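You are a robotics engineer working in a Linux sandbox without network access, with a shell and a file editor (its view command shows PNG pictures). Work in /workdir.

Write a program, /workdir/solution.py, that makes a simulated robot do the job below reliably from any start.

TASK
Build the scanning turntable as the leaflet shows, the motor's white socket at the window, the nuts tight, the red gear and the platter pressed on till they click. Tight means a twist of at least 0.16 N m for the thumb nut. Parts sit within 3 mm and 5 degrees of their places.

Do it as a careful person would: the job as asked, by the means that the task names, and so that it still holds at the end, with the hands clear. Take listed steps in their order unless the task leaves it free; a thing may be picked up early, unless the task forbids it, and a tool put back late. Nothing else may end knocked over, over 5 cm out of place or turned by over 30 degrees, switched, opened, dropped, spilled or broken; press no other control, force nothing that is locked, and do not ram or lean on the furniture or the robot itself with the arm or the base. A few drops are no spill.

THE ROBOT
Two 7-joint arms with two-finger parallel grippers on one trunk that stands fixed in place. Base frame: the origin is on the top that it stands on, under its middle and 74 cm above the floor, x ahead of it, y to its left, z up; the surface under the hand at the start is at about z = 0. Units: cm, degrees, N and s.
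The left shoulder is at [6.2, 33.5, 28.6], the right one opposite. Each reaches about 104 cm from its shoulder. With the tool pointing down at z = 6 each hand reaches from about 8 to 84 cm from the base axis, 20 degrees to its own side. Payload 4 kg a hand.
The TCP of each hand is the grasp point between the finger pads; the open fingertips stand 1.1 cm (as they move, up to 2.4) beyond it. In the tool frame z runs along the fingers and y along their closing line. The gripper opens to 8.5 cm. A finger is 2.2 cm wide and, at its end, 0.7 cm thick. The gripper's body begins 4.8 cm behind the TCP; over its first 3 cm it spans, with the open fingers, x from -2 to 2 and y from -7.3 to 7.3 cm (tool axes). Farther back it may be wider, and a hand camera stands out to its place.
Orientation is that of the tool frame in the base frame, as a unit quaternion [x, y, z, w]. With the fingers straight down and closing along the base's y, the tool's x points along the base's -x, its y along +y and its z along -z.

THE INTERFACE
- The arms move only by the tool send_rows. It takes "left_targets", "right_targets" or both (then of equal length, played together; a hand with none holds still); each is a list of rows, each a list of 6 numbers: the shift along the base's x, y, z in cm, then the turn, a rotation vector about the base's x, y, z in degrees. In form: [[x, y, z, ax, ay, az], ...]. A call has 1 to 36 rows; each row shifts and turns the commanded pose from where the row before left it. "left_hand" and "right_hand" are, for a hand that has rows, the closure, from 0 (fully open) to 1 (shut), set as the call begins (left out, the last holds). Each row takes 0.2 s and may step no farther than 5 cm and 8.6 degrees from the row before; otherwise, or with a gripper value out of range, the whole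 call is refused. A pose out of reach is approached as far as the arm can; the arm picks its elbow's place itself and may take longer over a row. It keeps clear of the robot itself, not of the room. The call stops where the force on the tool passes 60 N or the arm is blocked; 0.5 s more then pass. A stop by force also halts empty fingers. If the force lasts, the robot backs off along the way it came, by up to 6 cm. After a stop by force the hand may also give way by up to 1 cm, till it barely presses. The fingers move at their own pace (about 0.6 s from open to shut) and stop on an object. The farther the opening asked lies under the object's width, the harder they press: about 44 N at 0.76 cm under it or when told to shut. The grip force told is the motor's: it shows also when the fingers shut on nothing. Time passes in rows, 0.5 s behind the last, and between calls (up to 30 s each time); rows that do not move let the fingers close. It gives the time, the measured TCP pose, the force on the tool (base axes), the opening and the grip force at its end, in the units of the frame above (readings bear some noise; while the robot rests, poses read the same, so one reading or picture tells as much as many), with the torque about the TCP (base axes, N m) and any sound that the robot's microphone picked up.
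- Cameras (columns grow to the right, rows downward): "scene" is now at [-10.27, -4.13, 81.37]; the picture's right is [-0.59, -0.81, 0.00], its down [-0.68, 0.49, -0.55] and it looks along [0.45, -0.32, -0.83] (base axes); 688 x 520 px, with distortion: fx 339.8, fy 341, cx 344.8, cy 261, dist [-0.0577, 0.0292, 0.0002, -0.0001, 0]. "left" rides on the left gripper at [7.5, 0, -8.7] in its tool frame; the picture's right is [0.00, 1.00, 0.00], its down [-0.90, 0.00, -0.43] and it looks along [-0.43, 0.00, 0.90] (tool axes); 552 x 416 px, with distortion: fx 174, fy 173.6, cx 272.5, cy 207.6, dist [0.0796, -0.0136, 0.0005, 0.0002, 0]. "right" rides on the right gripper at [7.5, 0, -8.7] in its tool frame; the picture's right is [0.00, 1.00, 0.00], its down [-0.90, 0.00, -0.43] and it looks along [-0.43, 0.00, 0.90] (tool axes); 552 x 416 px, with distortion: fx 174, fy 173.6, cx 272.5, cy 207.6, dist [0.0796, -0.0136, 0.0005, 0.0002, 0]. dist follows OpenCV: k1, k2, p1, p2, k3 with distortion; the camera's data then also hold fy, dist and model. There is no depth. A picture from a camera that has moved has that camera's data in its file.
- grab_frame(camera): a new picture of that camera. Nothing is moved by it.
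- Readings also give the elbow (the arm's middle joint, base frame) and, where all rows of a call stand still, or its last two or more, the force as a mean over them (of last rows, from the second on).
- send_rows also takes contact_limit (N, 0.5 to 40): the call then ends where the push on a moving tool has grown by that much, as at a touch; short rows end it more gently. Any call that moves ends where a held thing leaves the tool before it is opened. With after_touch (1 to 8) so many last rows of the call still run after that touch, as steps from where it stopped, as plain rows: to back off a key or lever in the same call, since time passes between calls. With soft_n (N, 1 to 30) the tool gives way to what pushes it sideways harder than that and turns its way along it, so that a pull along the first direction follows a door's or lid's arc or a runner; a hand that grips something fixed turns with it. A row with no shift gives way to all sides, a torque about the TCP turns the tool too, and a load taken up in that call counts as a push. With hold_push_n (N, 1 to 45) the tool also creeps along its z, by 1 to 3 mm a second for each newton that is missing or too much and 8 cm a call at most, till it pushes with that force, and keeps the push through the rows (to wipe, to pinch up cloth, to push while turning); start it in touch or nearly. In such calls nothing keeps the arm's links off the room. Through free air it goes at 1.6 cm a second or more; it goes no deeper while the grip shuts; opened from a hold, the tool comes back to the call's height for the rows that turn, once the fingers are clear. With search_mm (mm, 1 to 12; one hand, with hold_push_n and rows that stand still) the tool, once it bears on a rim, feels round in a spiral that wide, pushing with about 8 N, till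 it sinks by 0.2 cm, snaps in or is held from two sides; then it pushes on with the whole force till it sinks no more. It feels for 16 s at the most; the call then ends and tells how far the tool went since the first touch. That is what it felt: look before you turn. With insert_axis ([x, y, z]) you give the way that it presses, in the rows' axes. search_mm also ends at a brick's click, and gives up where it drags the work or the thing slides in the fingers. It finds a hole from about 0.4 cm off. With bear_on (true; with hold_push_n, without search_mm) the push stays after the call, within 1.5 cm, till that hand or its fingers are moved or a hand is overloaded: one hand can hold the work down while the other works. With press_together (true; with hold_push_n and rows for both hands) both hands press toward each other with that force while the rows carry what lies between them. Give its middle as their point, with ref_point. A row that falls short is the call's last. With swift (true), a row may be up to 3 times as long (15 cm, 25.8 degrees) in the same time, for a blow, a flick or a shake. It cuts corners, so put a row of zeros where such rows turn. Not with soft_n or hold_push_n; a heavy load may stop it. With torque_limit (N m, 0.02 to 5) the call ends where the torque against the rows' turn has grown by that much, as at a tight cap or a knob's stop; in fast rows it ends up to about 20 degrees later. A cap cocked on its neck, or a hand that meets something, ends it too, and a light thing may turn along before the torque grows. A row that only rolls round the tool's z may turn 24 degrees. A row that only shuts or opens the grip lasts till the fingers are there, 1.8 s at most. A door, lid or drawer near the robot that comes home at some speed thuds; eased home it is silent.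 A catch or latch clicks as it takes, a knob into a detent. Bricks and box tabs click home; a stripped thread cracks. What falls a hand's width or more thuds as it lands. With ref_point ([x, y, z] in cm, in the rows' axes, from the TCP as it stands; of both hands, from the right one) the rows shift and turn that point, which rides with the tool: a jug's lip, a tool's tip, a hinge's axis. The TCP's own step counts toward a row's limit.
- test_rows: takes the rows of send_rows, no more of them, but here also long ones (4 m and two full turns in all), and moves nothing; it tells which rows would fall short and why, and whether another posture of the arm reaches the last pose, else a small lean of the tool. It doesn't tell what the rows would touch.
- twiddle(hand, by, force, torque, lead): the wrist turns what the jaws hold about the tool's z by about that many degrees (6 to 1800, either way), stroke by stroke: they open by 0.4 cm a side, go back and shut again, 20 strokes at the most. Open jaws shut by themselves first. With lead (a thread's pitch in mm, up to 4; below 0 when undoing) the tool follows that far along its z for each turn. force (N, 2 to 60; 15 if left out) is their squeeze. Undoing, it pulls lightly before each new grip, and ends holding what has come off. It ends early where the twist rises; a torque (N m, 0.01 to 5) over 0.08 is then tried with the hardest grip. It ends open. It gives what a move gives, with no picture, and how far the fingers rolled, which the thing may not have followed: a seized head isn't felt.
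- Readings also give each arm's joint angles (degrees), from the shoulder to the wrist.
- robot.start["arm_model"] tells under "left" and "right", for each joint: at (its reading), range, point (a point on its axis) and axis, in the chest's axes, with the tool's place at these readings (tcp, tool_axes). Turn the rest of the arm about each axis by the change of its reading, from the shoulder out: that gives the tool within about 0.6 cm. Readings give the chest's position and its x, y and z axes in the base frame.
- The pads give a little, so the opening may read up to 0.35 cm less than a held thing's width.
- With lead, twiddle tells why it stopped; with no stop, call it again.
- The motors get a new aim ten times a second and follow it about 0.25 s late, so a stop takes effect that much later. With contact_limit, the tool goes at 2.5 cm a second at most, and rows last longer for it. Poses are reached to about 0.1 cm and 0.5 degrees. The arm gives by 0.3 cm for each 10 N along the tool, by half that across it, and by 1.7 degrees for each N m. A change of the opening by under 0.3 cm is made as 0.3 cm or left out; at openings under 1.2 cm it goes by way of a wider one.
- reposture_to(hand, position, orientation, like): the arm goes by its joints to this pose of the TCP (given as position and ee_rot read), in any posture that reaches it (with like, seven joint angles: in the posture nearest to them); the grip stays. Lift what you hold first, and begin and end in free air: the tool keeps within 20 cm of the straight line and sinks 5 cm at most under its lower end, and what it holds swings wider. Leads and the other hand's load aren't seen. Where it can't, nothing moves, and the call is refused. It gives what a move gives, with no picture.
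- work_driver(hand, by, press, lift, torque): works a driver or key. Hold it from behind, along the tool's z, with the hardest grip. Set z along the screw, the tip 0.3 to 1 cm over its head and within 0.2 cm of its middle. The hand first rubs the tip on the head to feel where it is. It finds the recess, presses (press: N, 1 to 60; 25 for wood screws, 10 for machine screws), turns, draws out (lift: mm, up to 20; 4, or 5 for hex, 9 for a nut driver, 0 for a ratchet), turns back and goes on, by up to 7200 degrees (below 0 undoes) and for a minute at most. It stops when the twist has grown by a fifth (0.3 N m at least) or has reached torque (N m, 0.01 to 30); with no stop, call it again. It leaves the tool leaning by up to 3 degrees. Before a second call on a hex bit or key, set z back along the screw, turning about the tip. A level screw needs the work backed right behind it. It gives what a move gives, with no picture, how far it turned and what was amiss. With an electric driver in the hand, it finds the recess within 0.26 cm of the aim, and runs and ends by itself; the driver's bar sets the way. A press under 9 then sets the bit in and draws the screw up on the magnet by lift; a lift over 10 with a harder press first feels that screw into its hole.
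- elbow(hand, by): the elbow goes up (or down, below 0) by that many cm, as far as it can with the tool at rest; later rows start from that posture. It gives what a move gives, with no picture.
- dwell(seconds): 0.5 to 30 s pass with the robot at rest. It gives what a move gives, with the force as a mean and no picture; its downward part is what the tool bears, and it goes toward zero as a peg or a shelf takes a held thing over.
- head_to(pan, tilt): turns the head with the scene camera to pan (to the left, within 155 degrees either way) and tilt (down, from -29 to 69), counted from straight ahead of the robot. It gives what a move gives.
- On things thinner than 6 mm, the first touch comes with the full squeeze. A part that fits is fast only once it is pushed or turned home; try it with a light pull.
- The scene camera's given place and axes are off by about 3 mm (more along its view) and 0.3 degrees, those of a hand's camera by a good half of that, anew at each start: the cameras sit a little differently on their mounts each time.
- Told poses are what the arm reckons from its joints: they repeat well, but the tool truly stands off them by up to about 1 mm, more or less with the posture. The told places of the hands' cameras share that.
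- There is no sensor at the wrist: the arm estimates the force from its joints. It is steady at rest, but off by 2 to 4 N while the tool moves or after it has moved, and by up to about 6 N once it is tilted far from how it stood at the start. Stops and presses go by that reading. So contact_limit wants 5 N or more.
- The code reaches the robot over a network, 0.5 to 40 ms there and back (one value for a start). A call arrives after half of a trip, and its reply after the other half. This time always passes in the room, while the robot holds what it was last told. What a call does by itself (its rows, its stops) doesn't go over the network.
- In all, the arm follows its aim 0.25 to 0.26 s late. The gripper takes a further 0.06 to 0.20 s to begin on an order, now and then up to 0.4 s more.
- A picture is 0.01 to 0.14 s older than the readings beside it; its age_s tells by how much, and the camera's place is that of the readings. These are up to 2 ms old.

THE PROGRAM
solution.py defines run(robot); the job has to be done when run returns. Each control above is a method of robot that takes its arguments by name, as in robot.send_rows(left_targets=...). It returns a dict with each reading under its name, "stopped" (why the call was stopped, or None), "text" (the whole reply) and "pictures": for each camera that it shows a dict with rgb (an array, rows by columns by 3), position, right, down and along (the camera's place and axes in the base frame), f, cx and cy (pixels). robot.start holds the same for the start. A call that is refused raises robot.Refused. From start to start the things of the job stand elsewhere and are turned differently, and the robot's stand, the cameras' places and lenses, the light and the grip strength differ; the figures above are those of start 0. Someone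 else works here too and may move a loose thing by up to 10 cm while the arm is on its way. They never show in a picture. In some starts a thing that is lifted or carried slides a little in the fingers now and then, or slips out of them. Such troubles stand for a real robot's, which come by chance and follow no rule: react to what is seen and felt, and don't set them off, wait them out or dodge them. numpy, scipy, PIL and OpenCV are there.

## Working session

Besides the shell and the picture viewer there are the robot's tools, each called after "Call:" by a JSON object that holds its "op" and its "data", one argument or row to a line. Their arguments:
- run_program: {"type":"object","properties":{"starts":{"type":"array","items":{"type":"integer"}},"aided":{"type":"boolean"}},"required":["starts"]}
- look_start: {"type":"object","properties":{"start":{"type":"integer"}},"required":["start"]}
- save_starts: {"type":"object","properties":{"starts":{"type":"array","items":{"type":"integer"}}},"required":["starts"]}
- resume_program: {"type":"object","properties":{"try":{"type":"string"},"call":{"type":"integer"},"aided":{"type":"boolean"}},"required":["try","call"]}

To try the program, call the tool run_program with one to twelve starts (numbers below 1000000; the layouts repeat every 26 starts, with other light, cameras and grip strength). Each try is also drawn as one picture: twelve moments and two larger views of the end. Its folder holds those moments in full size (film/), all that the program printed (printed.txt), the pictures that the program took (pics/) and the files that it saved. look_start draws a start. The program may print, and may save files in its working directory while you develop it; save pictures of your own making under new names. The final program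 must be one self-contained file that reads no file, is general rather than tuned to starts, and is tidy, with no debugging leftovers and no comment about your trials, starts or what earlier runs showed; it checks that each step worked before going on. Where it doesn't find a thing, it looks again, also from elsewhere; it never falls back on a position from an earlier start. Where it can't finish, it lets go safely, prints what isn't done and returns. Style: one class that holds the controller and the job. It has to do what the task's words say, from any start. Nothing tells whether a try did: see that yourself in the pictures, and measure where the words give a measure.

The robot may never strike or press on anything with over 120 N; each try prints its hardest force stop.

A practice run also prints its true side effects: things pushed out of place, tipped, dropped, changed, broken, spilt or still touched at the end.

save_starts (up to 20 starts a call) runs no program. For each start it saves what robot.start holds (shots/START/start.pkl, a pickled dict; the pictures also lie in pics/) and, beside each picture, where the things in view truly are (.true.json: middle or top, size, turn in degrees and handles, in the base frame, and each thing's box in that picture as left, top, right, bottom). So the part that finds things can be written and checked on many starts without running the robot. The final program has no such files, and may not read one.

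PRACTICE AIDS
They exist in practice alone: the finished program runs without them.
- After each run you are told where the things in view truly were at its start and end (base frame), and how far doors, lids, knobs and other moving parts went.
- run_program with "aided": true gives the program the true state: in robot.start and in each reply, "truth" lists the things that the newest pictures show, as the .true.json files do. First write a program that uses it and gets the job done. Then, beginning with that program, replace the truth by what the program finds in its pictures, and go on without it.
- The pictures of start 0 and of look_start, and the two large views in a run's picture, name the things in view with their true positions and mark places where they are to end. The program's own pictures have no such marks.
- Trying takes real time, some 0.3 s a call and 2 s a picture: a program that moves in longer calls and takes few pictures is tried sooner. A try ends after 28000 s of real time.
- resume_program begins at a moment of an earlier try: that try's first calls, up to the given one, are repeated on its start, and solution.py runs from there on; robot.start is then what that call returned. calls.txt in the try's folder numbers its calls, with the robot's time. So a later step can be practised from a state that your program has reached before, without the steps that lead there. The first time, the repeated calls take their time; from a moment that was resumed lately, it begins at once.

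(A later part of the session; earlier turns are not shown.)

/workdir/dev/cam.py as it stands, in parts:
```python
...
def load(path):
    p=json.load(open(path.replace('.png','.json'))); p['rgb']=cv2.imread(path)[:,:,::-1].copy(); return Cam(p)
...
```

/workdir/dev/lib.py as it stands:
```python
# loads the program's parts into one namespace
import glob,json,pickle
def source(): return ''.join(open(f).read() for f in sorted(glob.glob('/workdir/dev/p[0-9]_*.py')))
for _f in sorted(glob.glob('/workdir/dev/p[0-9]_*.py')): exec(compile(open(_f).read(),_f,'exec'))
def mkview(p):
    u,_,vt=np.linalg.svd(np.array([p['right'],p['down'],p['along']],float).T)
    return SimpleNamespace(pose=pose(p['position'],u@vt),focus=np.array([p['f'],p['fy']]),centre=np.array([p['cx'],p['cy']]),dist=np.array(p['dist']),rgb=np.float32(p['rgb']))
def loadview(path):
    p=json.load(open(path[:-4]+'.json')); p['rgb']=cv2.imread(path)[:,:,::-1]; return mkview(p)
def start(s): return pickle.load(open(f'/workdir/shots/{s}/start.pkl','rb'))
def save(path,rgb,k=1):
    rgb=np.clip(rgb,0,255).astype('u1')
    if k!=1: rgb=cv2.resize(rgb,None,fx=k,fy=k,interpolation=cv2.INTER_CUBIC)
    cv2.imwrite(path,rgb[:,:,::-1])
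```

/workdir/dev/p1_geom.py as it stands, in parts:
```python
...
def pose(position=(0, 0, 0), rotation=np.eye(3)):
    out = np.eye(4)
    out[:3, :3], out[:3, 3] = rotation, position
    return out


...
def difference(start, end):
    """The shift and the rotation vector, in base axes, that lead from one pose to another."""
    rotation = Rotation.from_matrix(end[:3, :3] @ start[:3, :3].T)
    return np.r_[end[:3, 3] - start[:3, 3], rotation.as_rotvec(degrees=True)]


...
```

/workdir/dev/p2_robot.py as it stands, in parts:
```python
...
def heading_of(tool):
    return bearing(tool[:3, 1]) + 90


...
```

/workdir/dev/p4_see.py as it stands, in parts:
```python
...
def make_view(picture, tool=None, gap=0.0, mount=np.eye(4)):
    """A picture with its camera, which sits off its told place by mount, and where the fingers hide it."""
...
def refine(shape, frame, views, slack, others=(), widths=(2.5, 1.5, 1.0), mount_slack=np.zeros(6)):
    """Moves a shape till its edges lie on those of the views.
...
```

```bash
        views = self.look_round(centre, inward + np.array([-70, 70]), 5)
        others = placed(self.base, self.assembly())
        fits = [refine(SHAPES[kind], shift(z=lift) @ seat, views, (0.2, 0.2, 0.3, 4, 4, 2 * (kind in REPEATS)), others)
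                for lift in np.arange(0, max(SEATS[kind].meets - SEATS[kind].home, 1) + 0.3, 0.5)]
        frame, score, _ = max(fits, key=lambda fit: fit[1])
        self.note("confirm", kind=kind, score=score / LOOKS[kind][2], off=difference(seat, frame))
        return frame

    def mount(self, kind, post):
        """Mounts one part, trying again where a step goes wrong."""
        for attempt in range(3):
            try:
                if attempt:
                    self.recover(attempt)
                if not self.held:
                    self.fetch(kind, post)
                seat = self.insert(post)
                self.foot = self.foot_height()
                self.let_go()
                top = transform(seat, HEIGHTS[kind] * UP)
                if kind in ("sun", "platter"):
                    self.press(top, 0.0, 40)
                if kind == "bearing":
                    self.press(top, 1.2, 40)
                if kind == "nut":
                    self.screw_on(seat)
                self.confirm(kind, seat)
                self.mounted[kind, post] = SimpleNamespace(kind=kind, frame=inverse(self.base) @ seat)
                return
            except (RuntimeError, self.robot.Refused) as trouble:
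                print(f"{kind}: {trouble}")
        raise RuntimeError(f"the {kind} could not be mounted")

    def recover(self, attempt):
        self.rise()
        if not self.held:
            self.survey(wide=attempt > 1)

    def note(self, *args, **values):
        pass

    def run(self):
        steps = [(kind, post) for kind in SEATS for post in (range(3) if COUNTS[kind] == 3 else [None])]
        try:
            self.get_ready()
            self.survey()
            for kind, post in steps:
                self.mount(kind, post)
        except (RuntimeError, self.robot.Refused) as trouble:
            print(f"Stopped: {trouble}. Not done: {', '.join(step[0] for step in steps if step not in self.mounted)}.")
        self.rise()


def run(robot):
    TurntableBuilder(robot).run()
E
sed -i 's/def make_view(picture, mount=np.eye(4), tool=None, gap=0.0):/def make_view(picture, tool=None, gap=0.0, mount=np.eye(4)):/' p4_see.py
sed -i "s/make_view(picture(e\['file'\]),mount,e\['tool'\],e\['gap'\])/make_view(picture(e['file']),e['tool'],e['gap'],mount)/" data.py
cat > devrun.py <<'E'
# development wrapper: logs notes, snapshots and states
import sys,time; sys.path.insert(0,'/workdir/dev')
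from lib import *
import traceback
def fmt(v):
    if isinstance(v,np.ndarray) and v.shape==(4,4): return f"[{v[0,3]:.2f} {v[1,3]:.2f} {v[2,3]:.2f} yaw{bearing(v[:3,0]):.1f} tilt{tilt_of(v):.0f}]"
    if isinstance(v,(np.ndarray,list,tuple)): return '['+' '.join(f'{x:.2f}' for x in v)+']'
    if isinstance(v,(float,np.floating)): return f'{v:.2f}'
    return str(v)
class Dev(TurntableBuilder):
    STOP=None
    def __init__(s,robot):
        super().__init__(robot); s.shots=[]; s.f=open('notes.txt','w')
    def note(s,tag,**k):
        s.f.write(f"{s.state['time']:.0f} #{len(s.shots)-1} {tag} "+' '.join(f'{a}={fmt(b)}' for a,b in k.items())+'\n'); s.f.flush()
    def snapshot(s):
        r=s.robot.grab_frame(camera=s.hand); p=r['pictures'][s.hand]
        q=dict(p); q['rgb']=cv2.imencode('.png',np.uint8(p['rgb']))[1]
        st={k:v for k,v in vars(s).items() if k in('board','wood','base','correction','loose','mounted','held','pegs')}
        who=[f.name for f in traceback.extract_stack()[-6:-1]]
        s.shots.append(1)
        with open('shots.pkl','ab') as f: pickle.dump(dict(pic=q,tool=s.tool(),gap=s.reading('finger_gap'),truth=r.get('truth'),time=s.state['time'],who=who,joints=s.reading('joint angles'),**st),f)
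        return p,s.tool(),s.reading('finger_gap')
    def send(s,rows,gap=None,**o):
        try: super().send(rows,gap,**o)
        finally:
            st=s.state['stopped']
            if (st and 'contact_limit' not in o and 'search_mm' not in o) or s.state.get('heard'): s.note('EVENT',stopped=st,heard=s.state.get('heard'),tool=s.tool(),force=s.reading('contact_force'))
    def survey(s,**k):
        try: super().survey(**k)
        finally: s.note('survey',found=' '.join(f"{p.kind[:3]}{p.score:.1f}/{p.colour:.1f}" for p in s.loose if hasattr(p,'colour')),corr=difference(np.eye(4),s.correction),base=s.base)
    def mount(s,kind,post):
        if s.STOP==kind: raise RuntimeError('dev stop')
        s.note('=== '+kind,post=post,cpu=time.process_time())
        super().mount(kind,post)
    def recover(s,attempt):
        s.note('TROUBLE',attempt=attempt,tb=getattr(s,'last',None)); super().recover(attempt)
def run(robot,stop=None):
    d=Dev(robot); d.STOP=stop; d.run(); d.note('end')
E
cat > /workdir/solution.py <<'E'
import sys; sys.path.insert(0,'/workdir/dev')
import devrun
def run(robot): devrun.run(robot,stop='bearing')
E
python3 -c "import devrun"; python3 - <<'E'
import sys; sys.path.insert(0,'/workdir/dev')
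from lib import *
s=start(0); print(s.keys()); print(s['pictures']['right'].keys())
E
```

```text
dict_keys(['stopped', 'text', 'time', 'left_position', 'left_ee_rot', 'left_contact_force', 'left_moment', 'left_finger_gap', 'left_finger_force', 'left_joint angles', 'left_elbow', 'right_position', 'right_ee_rot', 'right_contact_force', 'right_moment', 'right_finger_gap', 'right_finger_force', 'right_joint angles', 'right_elbow', 'chest position', 'chest axes', 'head pan, tilt', 'pictures', 'arm_model'])
dict_keys(['position', 'right', 'down', 'along', 'f', 'cx', 'cy', 'fy', 'dist', 'model', 'age_s', 'rgb'])
```

Call:
{"op": "run_program", "data": {
  "starts": [55,64],
  "aided": true
}}

```text
start 55: the program ran to its end; ended at 353 s after 273 calls; force stops 0; side effects: none; picture: runs/016_start55/film.png
truly, at the start (base frame, cm): turntable base middle [45.3, -17.7, 5.6], turned -2.0 degrees; turntable motor middle [32.8, -29.3, 4.3], turned 88.0 degrees; nylon spacer middle [57.5, -30.0, 2.1], turned -2.0 degrees; planet bearing middle [62.8, -30.1, 2.4], turned -2.0 degrees; planet gear middle [79.0, -27.3, 1.5], turned -69.0 degrees; nylon spacer middle [57.6, -25.2, 2.1], turned -2.0 degrees; planet bearing middle [62.9, -25.3, 2.4], turned -2.0 degrees; planet gear middle [69.6, -24.5, 1.8], turned 159.0 degrees; nylon spacer middle [57.7, -20.4, 2.1], turned -2.0 degrees; planet bearing middle [63.0, -20.5, 2.4], turned -2.0 degrees; planet gear middle [77.7, -9.8, 1.8], turned -99.0 degrees; ring gear middle [21.0, -27.9, 2.3], turned 4.0 degrees; gear bridge middle [60.5, -11.9, 1.9], turned -2.0 degrees; sun gear middle [33.4, -22.8, 2.6], turned -2.0 degrees; thumb nut middle [39.0, -30.5, 1.9], turned -2.0 degrees; thumb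 nut middle [45.0, -34.9, 1.2], turned -2.0 degrees
truly, at the end (base frame, cm): turntable base middle [45.3, -17.7, 5.6], turned -2.0 degrees; turntable motor middle [17.3, -10.3, 4.3], turned 165.0 degrees; nylon spacer middle [57.5, -30.0, 2.1], turned -2.0 degrees; planet bearing middle [62.8, -30.1, 2.4], turned -2.0 degrees; planet gear middle [79.0, -27.3, 1.5], turned -69.0 degrees; nylon spacer middle [57.6, -25.2, 2.1], turned -2.0 degrees; planet bearing middle [62.9, -25.3, 2.4], turned -2.0 degrees; planet gear middle [69.6, -24.5, 1.8], turned 159.0 degrees; nylon spacer middle [57.7, -20.4, 2.1], turned -2.0 degrees; planet bearing middle [63.0, -20.5, 2.4], turned -2.0 degrees; planet gear middle [77.7, -9.8, 1.8], turned -99.0 degrees; ring gear middle [21.0, -27.9, 2.3], turned 4.0 degrees; gear bridge middle [60.5, -11.9, 1.9], turned -2.0 degrees; sun gear middle [33.4, -22.8, 2.6], turned -2.0 degrees; thumb nut middle [39.0, -30.5, 1.9], turned -2.0 degrees; thumb nut middle [45.0, -34.9, 1.2], turned -2.0 degrees
motor: the motor won't lie so that it can be mounted
motor: the motor won't lie so that it can be mounted
motor: the arm fell short of its aim (None)
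Stopped: the motor could not be mounted. Not done: motor, sun, spacer, spacer, spacer, bearing, bearing, bearing, planet, planet, planet, ring, bridge, nut, nut, nut, platter.

start 64: the program ran to its end; ended at 313 s after 260 calls; force stops 0; side effects: none; picture: runs/016_start64/film.png
truly, at the start (base frame, cm): turntable base middle [36.9, -6.5, 5.6], turned 137.0 degrees; turntable motor middle [54.0, -6.1, 4.3], turned -133.0 degrees; nylon spacer middle [36.0, 10.8, 2.1], turned 137.0 degrees; planet bearing middle [32.2, 14.5, 2.4], turned 137.0 degrees; planet gear middle [23.4, 25.9, 1.8], turned 124.0 degrees; nylon spacer middle [32.7, 7.3, 2.1], turned 137.0 degrees; planet bearing middle [28.9, 11.0, 2.4], turned 137.0 degrees; planet gear middle [19.6, 16.9, 1.8], turned -138.0 degrees; nylon spacer middle [29.4, 3.8, 2.1], turned 137.0 degrees; planet bearing middle [25.6, 7.5, 2.4], turned 137.0 degrees; planet gear middle [15.7, 7.5, 1.8], turned 137.0 degrees; ring gear middle [61.7, -17.7, 2.3], turned 137.0 degrees; gear bridge middle [21.2, -2.2, 1.9], turned -140.0 degrees; sun gear middle [49.3, -10.5, 2.6], turned 137.0 degrees; thumb nut middle [53.8, 1.8, 0.7], turned -90.0 degrees; thumb nut middle [47.1, 7.3, 1.0], turned 0.0 degrees
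truly, at the end (base frame, cm): turntable base middle [36.9, -6.5, 5.6], turned 137.0 degrees; turntable motor middle [37.1, -6.2, 5.5], turned 137.0 degrees; nylon spacer middle [31.5, -0.1, 1.7], turned -25.0 degrees; planet bearing middle [32.2, 14.5, 2.4], turned 137.0 degrees; planet gear middle [23.4, 25.9, 1.8], turned 124.0 degrees; nylon spacer middle [40.6, -7.4, 6.2], turned -144.0 degrees; planet bearing middle [28.9, 11.0, 2.4], turned 137.0 degrees; planet gear middle [19.6, 16.9, 1.8], turned -138.0 degrees; nylon spacer middle [34.3, -9.2, 6.2], turned 125.0 degrees; planet bearing middle [25.6, 7.5, 2.4], turned 137.0 degrees; planet gear middle [15.7, 7.5, 1.8], turned 137.0 degrees; ring gear middle [61.7, -17.7, 2.3], turned 137.0 degrees; gear bridge middle [21.2, -2.2, 1.9], turned -140.0 degrees; sun gear middle [36.9, -6.4, 7.8], turned 151.0 degrees; thumb nut middle [53.8, 1.8, 0.7], turned -90.0 degrees; thumb nut middle [47.1, 7.3, 1.0], turned 0.0 degrees
spacer: the spacer slipped out of the fingers
spacer: the spacer lies where the hand can't take it
spacer: the arm fell short of its aim (None)
Stopped: the spacer could not be mounted. Not done: spacer, bearing, bearing, bearing, planet, planet, planet, ring, bridge, nut, nut, nut, platter.
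```

```bash
cd /workdir; cat runs/016_start64/notes.txt; head -20 runs/016_start55/notes.txt; tail -4 runs/016_start55/notes.txt
```

```text
50 #13 base score=0.51 moved=[0.03 0.00 -0.32]
50 #13 survey found=pla1.1/1.0 rin1.0/0.8 bri0.9/0.7 mot0.5/1.0 sun1.2/0.8 pla1.1/0.9 pla1.0/0.9 pla1.0/1.0 nut1.1/0.9 nut0.9/0.9 nut1.0/0.8 bea1.0/0.8 bea1.0/0.9 bea1.0/0.9 spa1.0/0.9 spa0.9/0.9 spa0.8/0.9 corr=[0.18 -0.17 -0.22 -0.28 0.18 -0.67] base=[37.00 -6.47 1.20 yaw137.0 tilt0]
50 #13 === motor post=None cpu=17.16
73 #17 inspect kind=motor score=1.00 colour=0.92 frame=[54.20 -6.27 1.20 yaw46.8 tilt0]
73 #17 socket lead=0.16 yaw=-133.17
77 #18 last look kind=motor score=0.57 moved=[0.10 0.00]
84 #18 grip kind=motor gap=4.20 off=[-0.01 -0.05 0.06]
89 #19 held kind=motor score=0.68 moved=[0.07 0.16 0.01 -0.00 -0.32 -0.00]
89 #19 base score=0.54 moved=[-0.09 0.05 -0.20]
91 #20 held kind=motor score=0.65 moved=[-0.01 0.02 0.00 0.00 -0.17 0.00]
91 #20 base score=0.53 moved=[0.07 -0.08 -0.28]
100 #20 lowered kind=motor foot=1.21 off=[-0.00 -0.04] force=[0.30 -0.50 -0.20]
106 #22 confirm kind=motor score=1.11 off=[0.02 0.15 0.12 0.63 -0.88 0.72]
106 #22 === sun post=None cpu=19.02
111 #25 inspect kind=sun score=1.00 colour=0.87 frame=[49.30 -10.46 1.20 yaw0.0 tilt0]
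114 #26 last look kind=sun score=0.57 moved=[0.00 -0.10]
119 #26 grip kind=sun gap=1.55 off=[0.01 -0.03 0.04]
123 #27 held kind=sun score=0.83 moved=[0.05 0.12 0.00 0.00 0.06 0.00]
123 #27 base score=0.63 moved=[-0.09 0.11 0.63]
125 #28 held kind=sun score=0.74 moved=[0.02 0.03 0.00 -0.00 -0.01 -0.00]
125 #28 base score=0.55 moved=[0.11 -0.09 -0.25]
132 #28 lowered kind=sun foot=5.27 off=[0.00 -0.01] force=[0.00 -1.10 2.00]
142 #28 EVENT stopped=None heard=snap tool=[36.99 -6.41 11.47 yaw29.8 tilt180] force=[-6.00 -7.30 39.60]
142 #28 press first=0.01 now=-0.10 heard=snap force=[-6.00 -7.30 39.60]
146 #30 confirm kind=sun score=0.87 off=[-0.02 0.04 -0.16 -1.27 0.26 -0.00]
146 #30 === spacer post=0 cpu=20.29
151 #33 inspect kind=spacer score=0.92 colour=0.93 frame=[29.42 3.94 1.60 yaw0.0 tilt0]
154 #34 last look kind=spacer score=0.36 moved=[0.20 -0.10]
159 #34 grip kind=spacer gap=1.40 off=[0.04 0.06 -0.06]
163 #35 held kind=spacer score=0.45 moved=[0.13 0.14 0.00 0.00 -0.00 0.00]
163 #35 base score=0.59 moved=[-0.14 -0.03 0.13]
164 #36 held kind=spacer score=0.64 moved=[-0.09 -0.00 -0.00 0.00 0.04 -0.00]
164 #36 base score=0.57 moved=[0.10 0.06 -0.13]
172 #36 lowered kind=spacer foot=4.94 off=[0.06 -0.05] force=[1.00 -0.20 0.00]
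177 #38 confirm kind=spacer score=1.19 off=[0.00 0.02 -0.13 -1.53 0.21 0.00]
177 #38 === spacer post=1 cpu=21.95
183 #41 inspect kind=spacer score=1.02 colour=0.93 frame=[32.72 7.40 1.60 yaw0.0 tilt0]
186 #42 last look kind=spacer score=0.41 moved=[0.10 0.00]
191 #42 grip kind=spacer gap=1.35 off=[0.07 -0.03 -0.02]
196 #43 held kind=spacer score=0.22 moved=[-0.00 0.13 -0.00 0.00 -0.03 0.00]
196 #43 base score=0.58 moved=[-0.05 -0.01 0.16]
198 #44 held kind=spacer score=0.26 moved=[-0.02 0.01 -0.00 0.00 -0.03 0.00]
198 #44 base score=0.56 moved=[0.01 0.04 -0.17]
205 #44 lowered kind=spacer foot=4.94 off=[-0.02 0.03] force=[1.70 -0.20 -1.00]
210 #46 confirm kind=spacer score=1.02 off=[0.00 0.03 0.17 -1.32 -0.40 -0.00]
210 #46 === spacer post=2 cpu=23.73
217 #49 inspect kind=spacer score=0.98 colour=0.93 frame=[36.01 10.95 1.60 yaw0.0 tilt0]
220 #50 last look kind=spacer score=0.40 moved=[0.10 -0.10]
226 #50 grip kind=spacer gap=1.35 off=[-0.05 0.00 -0.01]
230 #50 EVENT stopped=stopped in row 3 (right hand): the held thing left the tool; the commanded pose is now the measured one heard=None tool=[35.19 8.31 14.40 yaw38.1 tilt180] force=[1.60 0.20 -0.90]
230 #50 TROUBLE attempt=1 tb=None
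247 #60 base score=0.45 moved=[-0.01 -0.01 0.29]
247 #60 survey found=pla1.1/1.0 rin1.0/0.8 bri0.8/0.7 pla1.0/0.9 pla1.0/0.9 pla0.9/1.0 nut0.8/0.9 nut0.9/0.9 nut1.0/0.8 bea0.9/0.9 bea0.9/0.9 bea0.9/0.9 spa0.8/0.6 corr=[0.18 -0.17 -0.22 -0.28 0.18 -0.67] base=[36.92 -6.44 1.20 yaw137.2 tilt0]
265 #63 inspect kind=spacer score=0.98 colour=0.53 frame=[31.60 0.02 1.20 yaw0.0 tilt0]
265 #63 TROUBLE attempt=2 tb=None
298 #81 base score=0.46 moved=[-0.02 0.10 -0.16]
298 #81 survey found=pla1.1/1.0 rin1.0/0.7 bri0.9/0.7 pla1.1/0.9 pla1.1/0.9 pla1.0/0.9 nut1.0/0.9 nut1.0/0.8 nut0.9/0.8 bea0.9/0.9 bea0.8/0.8 bea0.8/0.9 spa1.0/0.6 corr=[0.18 -0.17 -0.22 -0.28 0.18 -0.67] base=[36.90 -6.34 1.20 yaw137.0 tilt0]
313 #81 end 
50 #13 base score=0.57 moved=[0.01 -0.00 0.07]
50 #13 survey found=pla1.3/1.0 rin1.0/0.8 bri1.1/0.7 mot1.2/0.9 sun1.2/0.8 pla1.1/0.9 pla1.2/0.8 pla1.0/0.9 nut1.2/0.9 nut1.1/0.9 nut0.8/0.7 bea1.0/0.8 bea1.0/0.8 bea1.0/0.9 spa1.1/0.9 spa1.0/0.9 spa1.0/0.9 corr=[-0.01 0.03 0.13 -0.14 -0.14 -0.02] base=[45.32 -17.63 1.20 yaw-1.4 tilt0]
50 #13 === motor post=None cpu=19.89
74 #17 inspect kind=motor score=1.17 colour=0.95 frame=[32.53 -29.28 1.20 yaw-1.5 tilt0]
74 #17 socket lead=0.19 yaw=88.49
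74 #17 relay lean=5 pick=[31.58 -29.26 6.18 yaw-1.5 tilt175] put=[16.82 -11.34 6.18 yaw60.0 tilt175]
76 #18 last look kind=motor score=0.55 moved=[0.00 0.00]
84 #18 grip kind=motor gap=4.20 off=[0.00 0.01 -0.01]
101 #22 inspect kind=motor score=1.21 colour=0.89 frame=[17.35 -10.45 1.20 yaw59.8 tilt0]
101 #22 socket lead=0.25 yaw=149.79
101 #22 relay lean=5 pick=[16.88 -11.27 6.18 yaw59.8 tilt175] put=[16.82 -11.34 6.18 yaw60.0 tilt175]
105 #23 last look kind=motor score=0.56 moved=[0.00 0.00]
112 #23 grip kind=motor gap=4.20 off=[0.05 -0.03 -0.00]
131 #27 inspect kind=motor score=1.14 colour=0.89 frame=[17.23 -10.65 1.20 yaw59.8 tilt0]
131 #27 socket lead=0.19 yaw=149.78
131 #27 relay lean=5 pick=[16.75 -11.47 6.18 yaw59.8 tilt175] put=[17.05 -11.44 6.18 yaw75.0 tilt175]
134 #28 last look kind=motor score=0.53 moved=[0.00 0.00]
141 #28 grip kind=motor gap=4.20 off=[0.04 -0.04 -0.02]
157 #32 inspect kind=motor score=1.31 colour=0.93 frame=[17.32 -10.65 1.20 yaw74.8 tilt0]
157 #32 socket lead=0.11 yaw=164.82
308 #63 TROUBLE attempt=2 tb=None
339 #81 base score=0.58 moved=[0.01 -0.02 -0.21]
339 #81 survey found=pla1.3/1.0 rin1.0/0.8 bri1.1/0.7 mot1.2/0.9 sun1.2/0.8 pla1.2/0.9 pla1.1/0.9 pla1.1/0.9 nut1.2/0.9 nut1.2/0.9 nut0.9/0.8 bea1.0/0.9 bea1.1/0.8 bea1.0/0.9 spa1.1/0.9 spa1.1/0.9 spa1.0/0.9 corr=[-0.01 0.03 0.13 -0.14 -0.14 -0.02] base=[45.34 -17.64 1.20 yaw-1.5 tilt0]
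354 #81 end 
```

```bash
cd /workdir/dev; cat >> data.py <<'E'
def shots(run,s):
    out=[]
    with open(f'/workdir/runs/{run:03d}_start{s}/shots.pkl','rb') as f:
        while True:
            try: out.append(pickle.load(f))
            except EOFError: return out
def sv(e,mount=None):
    p=dict(e['pic']); p['rgb']=cv2.imdecode(p['rgb'],1)
    return make_view(p,e['tool'],e['gap'],e['correction'] if mount is None else mount)
np.set_printoptions(linewidth=200,suppress=True)
E
cat > t12.py <<'E'
from data import *
for s in (64,55):
    S=shots(16,s); I=np.eye(4); base=S[14]['base']; ms=(0.2,0.2,0.3,0.2,0.2,0.2)
    print(s,'used',difference(I,S[14]['correction']).round(2))
    def cal(idx,shape=SHAPES['base']):
        vs=[sv(S[i],I) for i in idx]
        F,sc,M=refine(shape,base,vs,(1,1,.02,.1,.1,3),(),(4,3,2,1.5,1,1),ms); print(idx,round(sc,2),difference(I,M).round(2),F[:3,3].round(2))
        return F,M
    cal([10,11,12,13]); cal([10,11,12]); F,M=cal(list(range(18))); cal(list(range(10)))
    for i in range(18):
        v=sv(S[i],M); G,sc,_=refine(SHAPES['base'],F,[v],(.5,.5,0,0,0,3))
        if sc>.2: print(i,round(sc,2),difference(F,G)[[0,1,5]].round(2),'cam',(v.pose[:3,3]-F[:3,3]).round(0),'hd',round(heading_of(S[i]['tool'])),np.round(S[i]['joints']),S[i]['pic']['age_s'])
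E
python3 t12.py; tail -5 ../runs/016_start64/calls.txt | cut -c1-250;  tail -5 ../runs/016_start55/calls.txt | cut -c1-250
```

```text
64 used [ 0.18 -0.17 -0.22 -0.28  0.18 -0.67]
[10, 11, 12, 13] 0.56 [ 0.08 -0.16 -0.24 -0.15  0.42 -0.31] [36.94 -6.44  1.2 ]
[10, 11, 12] 0.56 [ 0.14 -0.07 -0.27  0.08  0.24  0.08] [36.94 -6.45  1.2 ]
[0, 1, 2, 3, 4, 5, 6, 7, 8, 9, 10, 11, 12, 13, 14, 15, 16, 17] 0.52 [ 0.15 -0.12 -0.2  -0.18  0.19 -0.25] [36.98 -6.47  1.2 ]
[0, 1, 2, 3, 4, 5, 6, 7, 8, 9] 0.52 [-0.04 -0.15 -0.31  0.1   0.32 -0.2 ] [37.14 -6.3   1.2 ]
0 0.47 [-0.16 -0.    0.79] cam [31. -6. 26.] hd 18 [ 10.  43. -16.  69.  12.  70.  -8.] 0.106
1 0.48 [-0.13 -0.02 -0.4 ] cam [21.  3. 26.] hd 15 [ 23.  36. -16.  82.  10.  63. -25.] 0.114
2 0.53 [-0.05  0.04 -1.89] cam [10. 13. 26.] hd 14 [ 38.  34. -17.  86.  11.  62. -43.] 0.127
3 0.46 [0.04 0.09 0.19] cam [-0. 22. 26.] hd 13 [ 54.  36. -17.  81.  11.  64. -59.] 0.129
4 0.59 [ 0.14 -0.03  0.02] cam [-11.  31.  26.] hd 11 [ 70.  43. -15.  68.  11.  70. -74.] 0.108
5 0.67 [0.06 0.11 0.01] cam [-21.  19.  26.] hd 19 [ 72.  27. -21.  99.  11.  56. -78.] 0.128
6 0.54 [0.02 0.04 0.48] cam [-11.  10.  26.] hd 17 [ 54.  18. -20. 112.   8.  51. -61.] 0.103
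7 0.58 [ 0.03 -0.06 -0.34] cam [-1.  1. 26.] hd 27 [ 31.  14. -18. 118.   6.  49. -24.] 0.126
8 0.56 [ 0.08 -0.01 -0.09] cam [10. -9. 26.] hd 24 [ 14.  18. -12. 111.   4.  51.  -4.] 0.128
9 0.52 [-0.02 -0.05  0.38] cam [ 20. -18.  26.] hd 24 [ 1. 26. -9. 98.  5. 56. 13.] 0.13
10 0.58 [-0.04  0.08  0.05] cam [ 2. -7. 24.] hd -74 [  50.   24.   12.  107.   -6.   50. -109.] 0.118
11 0.55 [-0.05 -0.01 -0.24] cam [ 6.  5. 22.] hd 41 [ 29.  27. -17. 108.  11.  48. -10.] 0.129
12 0.56 [-0.   -0.04  0.08] cam [-7.  3. 24.] hd 156 [  6.  33. -50. 106.  30.  56.  86.] 0.127
13 0.54 [ 0.02  0.   -0.01] cam [-0.  0. 23.] hd 146 [  1.  35. -46. 102.  30.  56.  87.] 0.124
14 0.6 [-0.12  0.09 -0.03] cam [23.  7. 21.] hd 137 [ 14.  61. -37.  44.  32.  82.  97.] 0.107
15 0.51 [-0.04 -0.02 -0.19] cam [11.  7. 21.] hd 128 [ 10.  45. -37.  81.  28.  63.  77.] 0.126
16 0.65 [0.01 0.04 0.15] cam [11. -6. 21.] hd 130 [ -7.  41. -40.  91.  30.  58.  89.] 0.134
17 0.44 [-0.07  0.05 -0.66] cam [24. -6. 21.] hd 66 [  2.  42. -22.  81.  17.  60.  38.] 0.11
55 used [-0.01  0.03  0.13 -0.14 -0.14 -0.02]
[10, 11, 12, 13] 0.6 [-0.03  0.03  0.13 -0.11 -0.09  0.01] [ 45.31 -17.62   1.2 ]
[10, 11, 12] 0.6 [-0.04  0.06  0.12 -0.05 -0.07 -0.02] [ 45.31 -17.62   1.2 ]
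[0, 1, 2, 3, 4, 5, 6, 7, 8, 9, 10, 11, 12, 13, 14, 15, 16, 17] 0.57 [ 0.02  0.03  0.14 -0.12 -0.24 -0.04] [ 45.32 -17.62   1.2 ]
[0, 1, 2, 3, 4, 5, 6, 7, 8, 9] 0.55 [-0.02  0.08  0.15 -0.12 -0.24 -0.05] [ 45.35 -17.56   1.2 ]
0 0.52 [-0.02 -0.01 -0.27] cam [-29. -14.  25.] hd 248 [  10.  -11.  -18.  142.   -4.   48. -136.] 0.054
1 0.55 [ 0.03 -0.01  0.7 ] cam [-15. -14.  25.] hd 257 [   6.    7.  -13.  126.    2.   47. -122.] 0.053
2 0.57 [-0.02  0.   -0.19] cam [ -1. -15.  25.] hd 256 [   5.   22.   -8.  104.    4.   54. -119.] 0.035
3 0.49 [-0.02  0.04  0.08] cam [ 13. -15.  25.] hd 255 [   3.   39.   -8.   75.    5.   66. -116.] 0.034
4 0.48 [-0.04 -0.01  0.02] cam [ 27. -16.  25.] hd 255 [   4.   63.   -5.   26.    4.   92. -112.] 0.025
5 0.55 [-0.01 -0.01 -0.01] cam [28.  0. 26.] hd -78 [ 18.  64.  -6.  22.   6.  94. -98.] 0.024
6 0.55 [0.03 0.01 0.17] cam [14.  1. 25.] hd -73 [  18.   40.  -11.   72.    8.   68. -103.] 0.042
7 0.59 [-0.   -0.01  0.06] cam [-0.  1. 25.] hd -67 [  22.   26.  -15.  100.    8.   56. -107.] 0.055
8 0.6 [ 0.02 -0.01  0.05] cam [-14.   2.  26.] hd -71 [  33.   14.  -17.  118.    6.   49. -124.] 0.054
9 0.58 [ 0.   -0.14 -0.02] cam [-28.   2.  25.] hd -63 [  47.    4.  -26.  130.    3.   46. -137.] 0.053
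10 0.61 [-0.01  0.01 -0.16] cam [-1. -7. 23.] hd 267 [  16.   25.   -8.  104.    4.   51. -119.] 0.054
11 0.57 [-0.01 -0.    0.11] cam [ 7.  3. 21.] hd 22 [ -5.  32. -38. 104.  25.  52. -23.] 0.056
12 0.62 [-0.   -0.01 -0.01] cam [-5.  5. 23.] hd 136 [-20.  44. -69. 103.  45.  66.  73.] 0.048
13 0.6 [-0.   -0.   -0.11] cam [-0.  0. 22.] hd 126 [-26.  47. -66.  98.  46.  67.  73.] 0.044
14 0.59 [ 0.01 -0.    0.07] cam [-13.  -3.  21.] hd 116 [-39.  34. -71. 125.  42.  52.  58.] 0.053
15 0.49 [ 0.01  0.02 -0.14] cam [-22. -11.  21.] hd 117 [-74.  29. -87. 140.  42.  47.  73.] 0.038
17 0.57 [ 0.01 -0.   -0.41] cam [ -4. -12.  21.] hd 21 [-40.  21. -53. 128.  26.  42. -10.] 0.05
256 296.2 s send_rows
257 296.3 s grab_frame
258 297.6 s send_rows
259 297.7 s grab_frame
260 312.9 s send_rows
269 337.9 s send_rows
270 337.9 s grab_frame
271 339.2 s send_rows
272 339.2 s grab_frame
273 353.5 s send_rows
```

```bash
cd /workdir; ls; ls dev; wc -l dev/p*_*.py; cat solution.py
```

```text
dev
pics
runs
shots
solution.py
start0
v
__pycache__
base.py
cam.py
data.py
devrun.py
exp.py
fits.pkl
gather.py
h0.npy
kin.py
lib.py
meas.py
mont.py
mounts.pkl
p1_geom.py
p2_robot.py
p3_shapes.py
p4_see.py
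p5_find.py
p6_plan.py
p7_job.py
t1.py
t10.py
t11.py
t12.py
t2.py
t3.py
t4.py
t5.py
t6.py
t7.py
t8.py
t9.py
  116 dev/p1_geom.py
  132 dev/p2_robot.py
  128 dev/p3_shapes.py
  104 dev/p4_see.py
  207 dev/p5_find.py
   67 dev/p6_plan.py
  594 dev/p7_job.py
 1348 total
import sys; sys.path.insert(0,'/workdir/dev')
import devrun
def run(robot): devrun.run(robot,stop='bearing')
```

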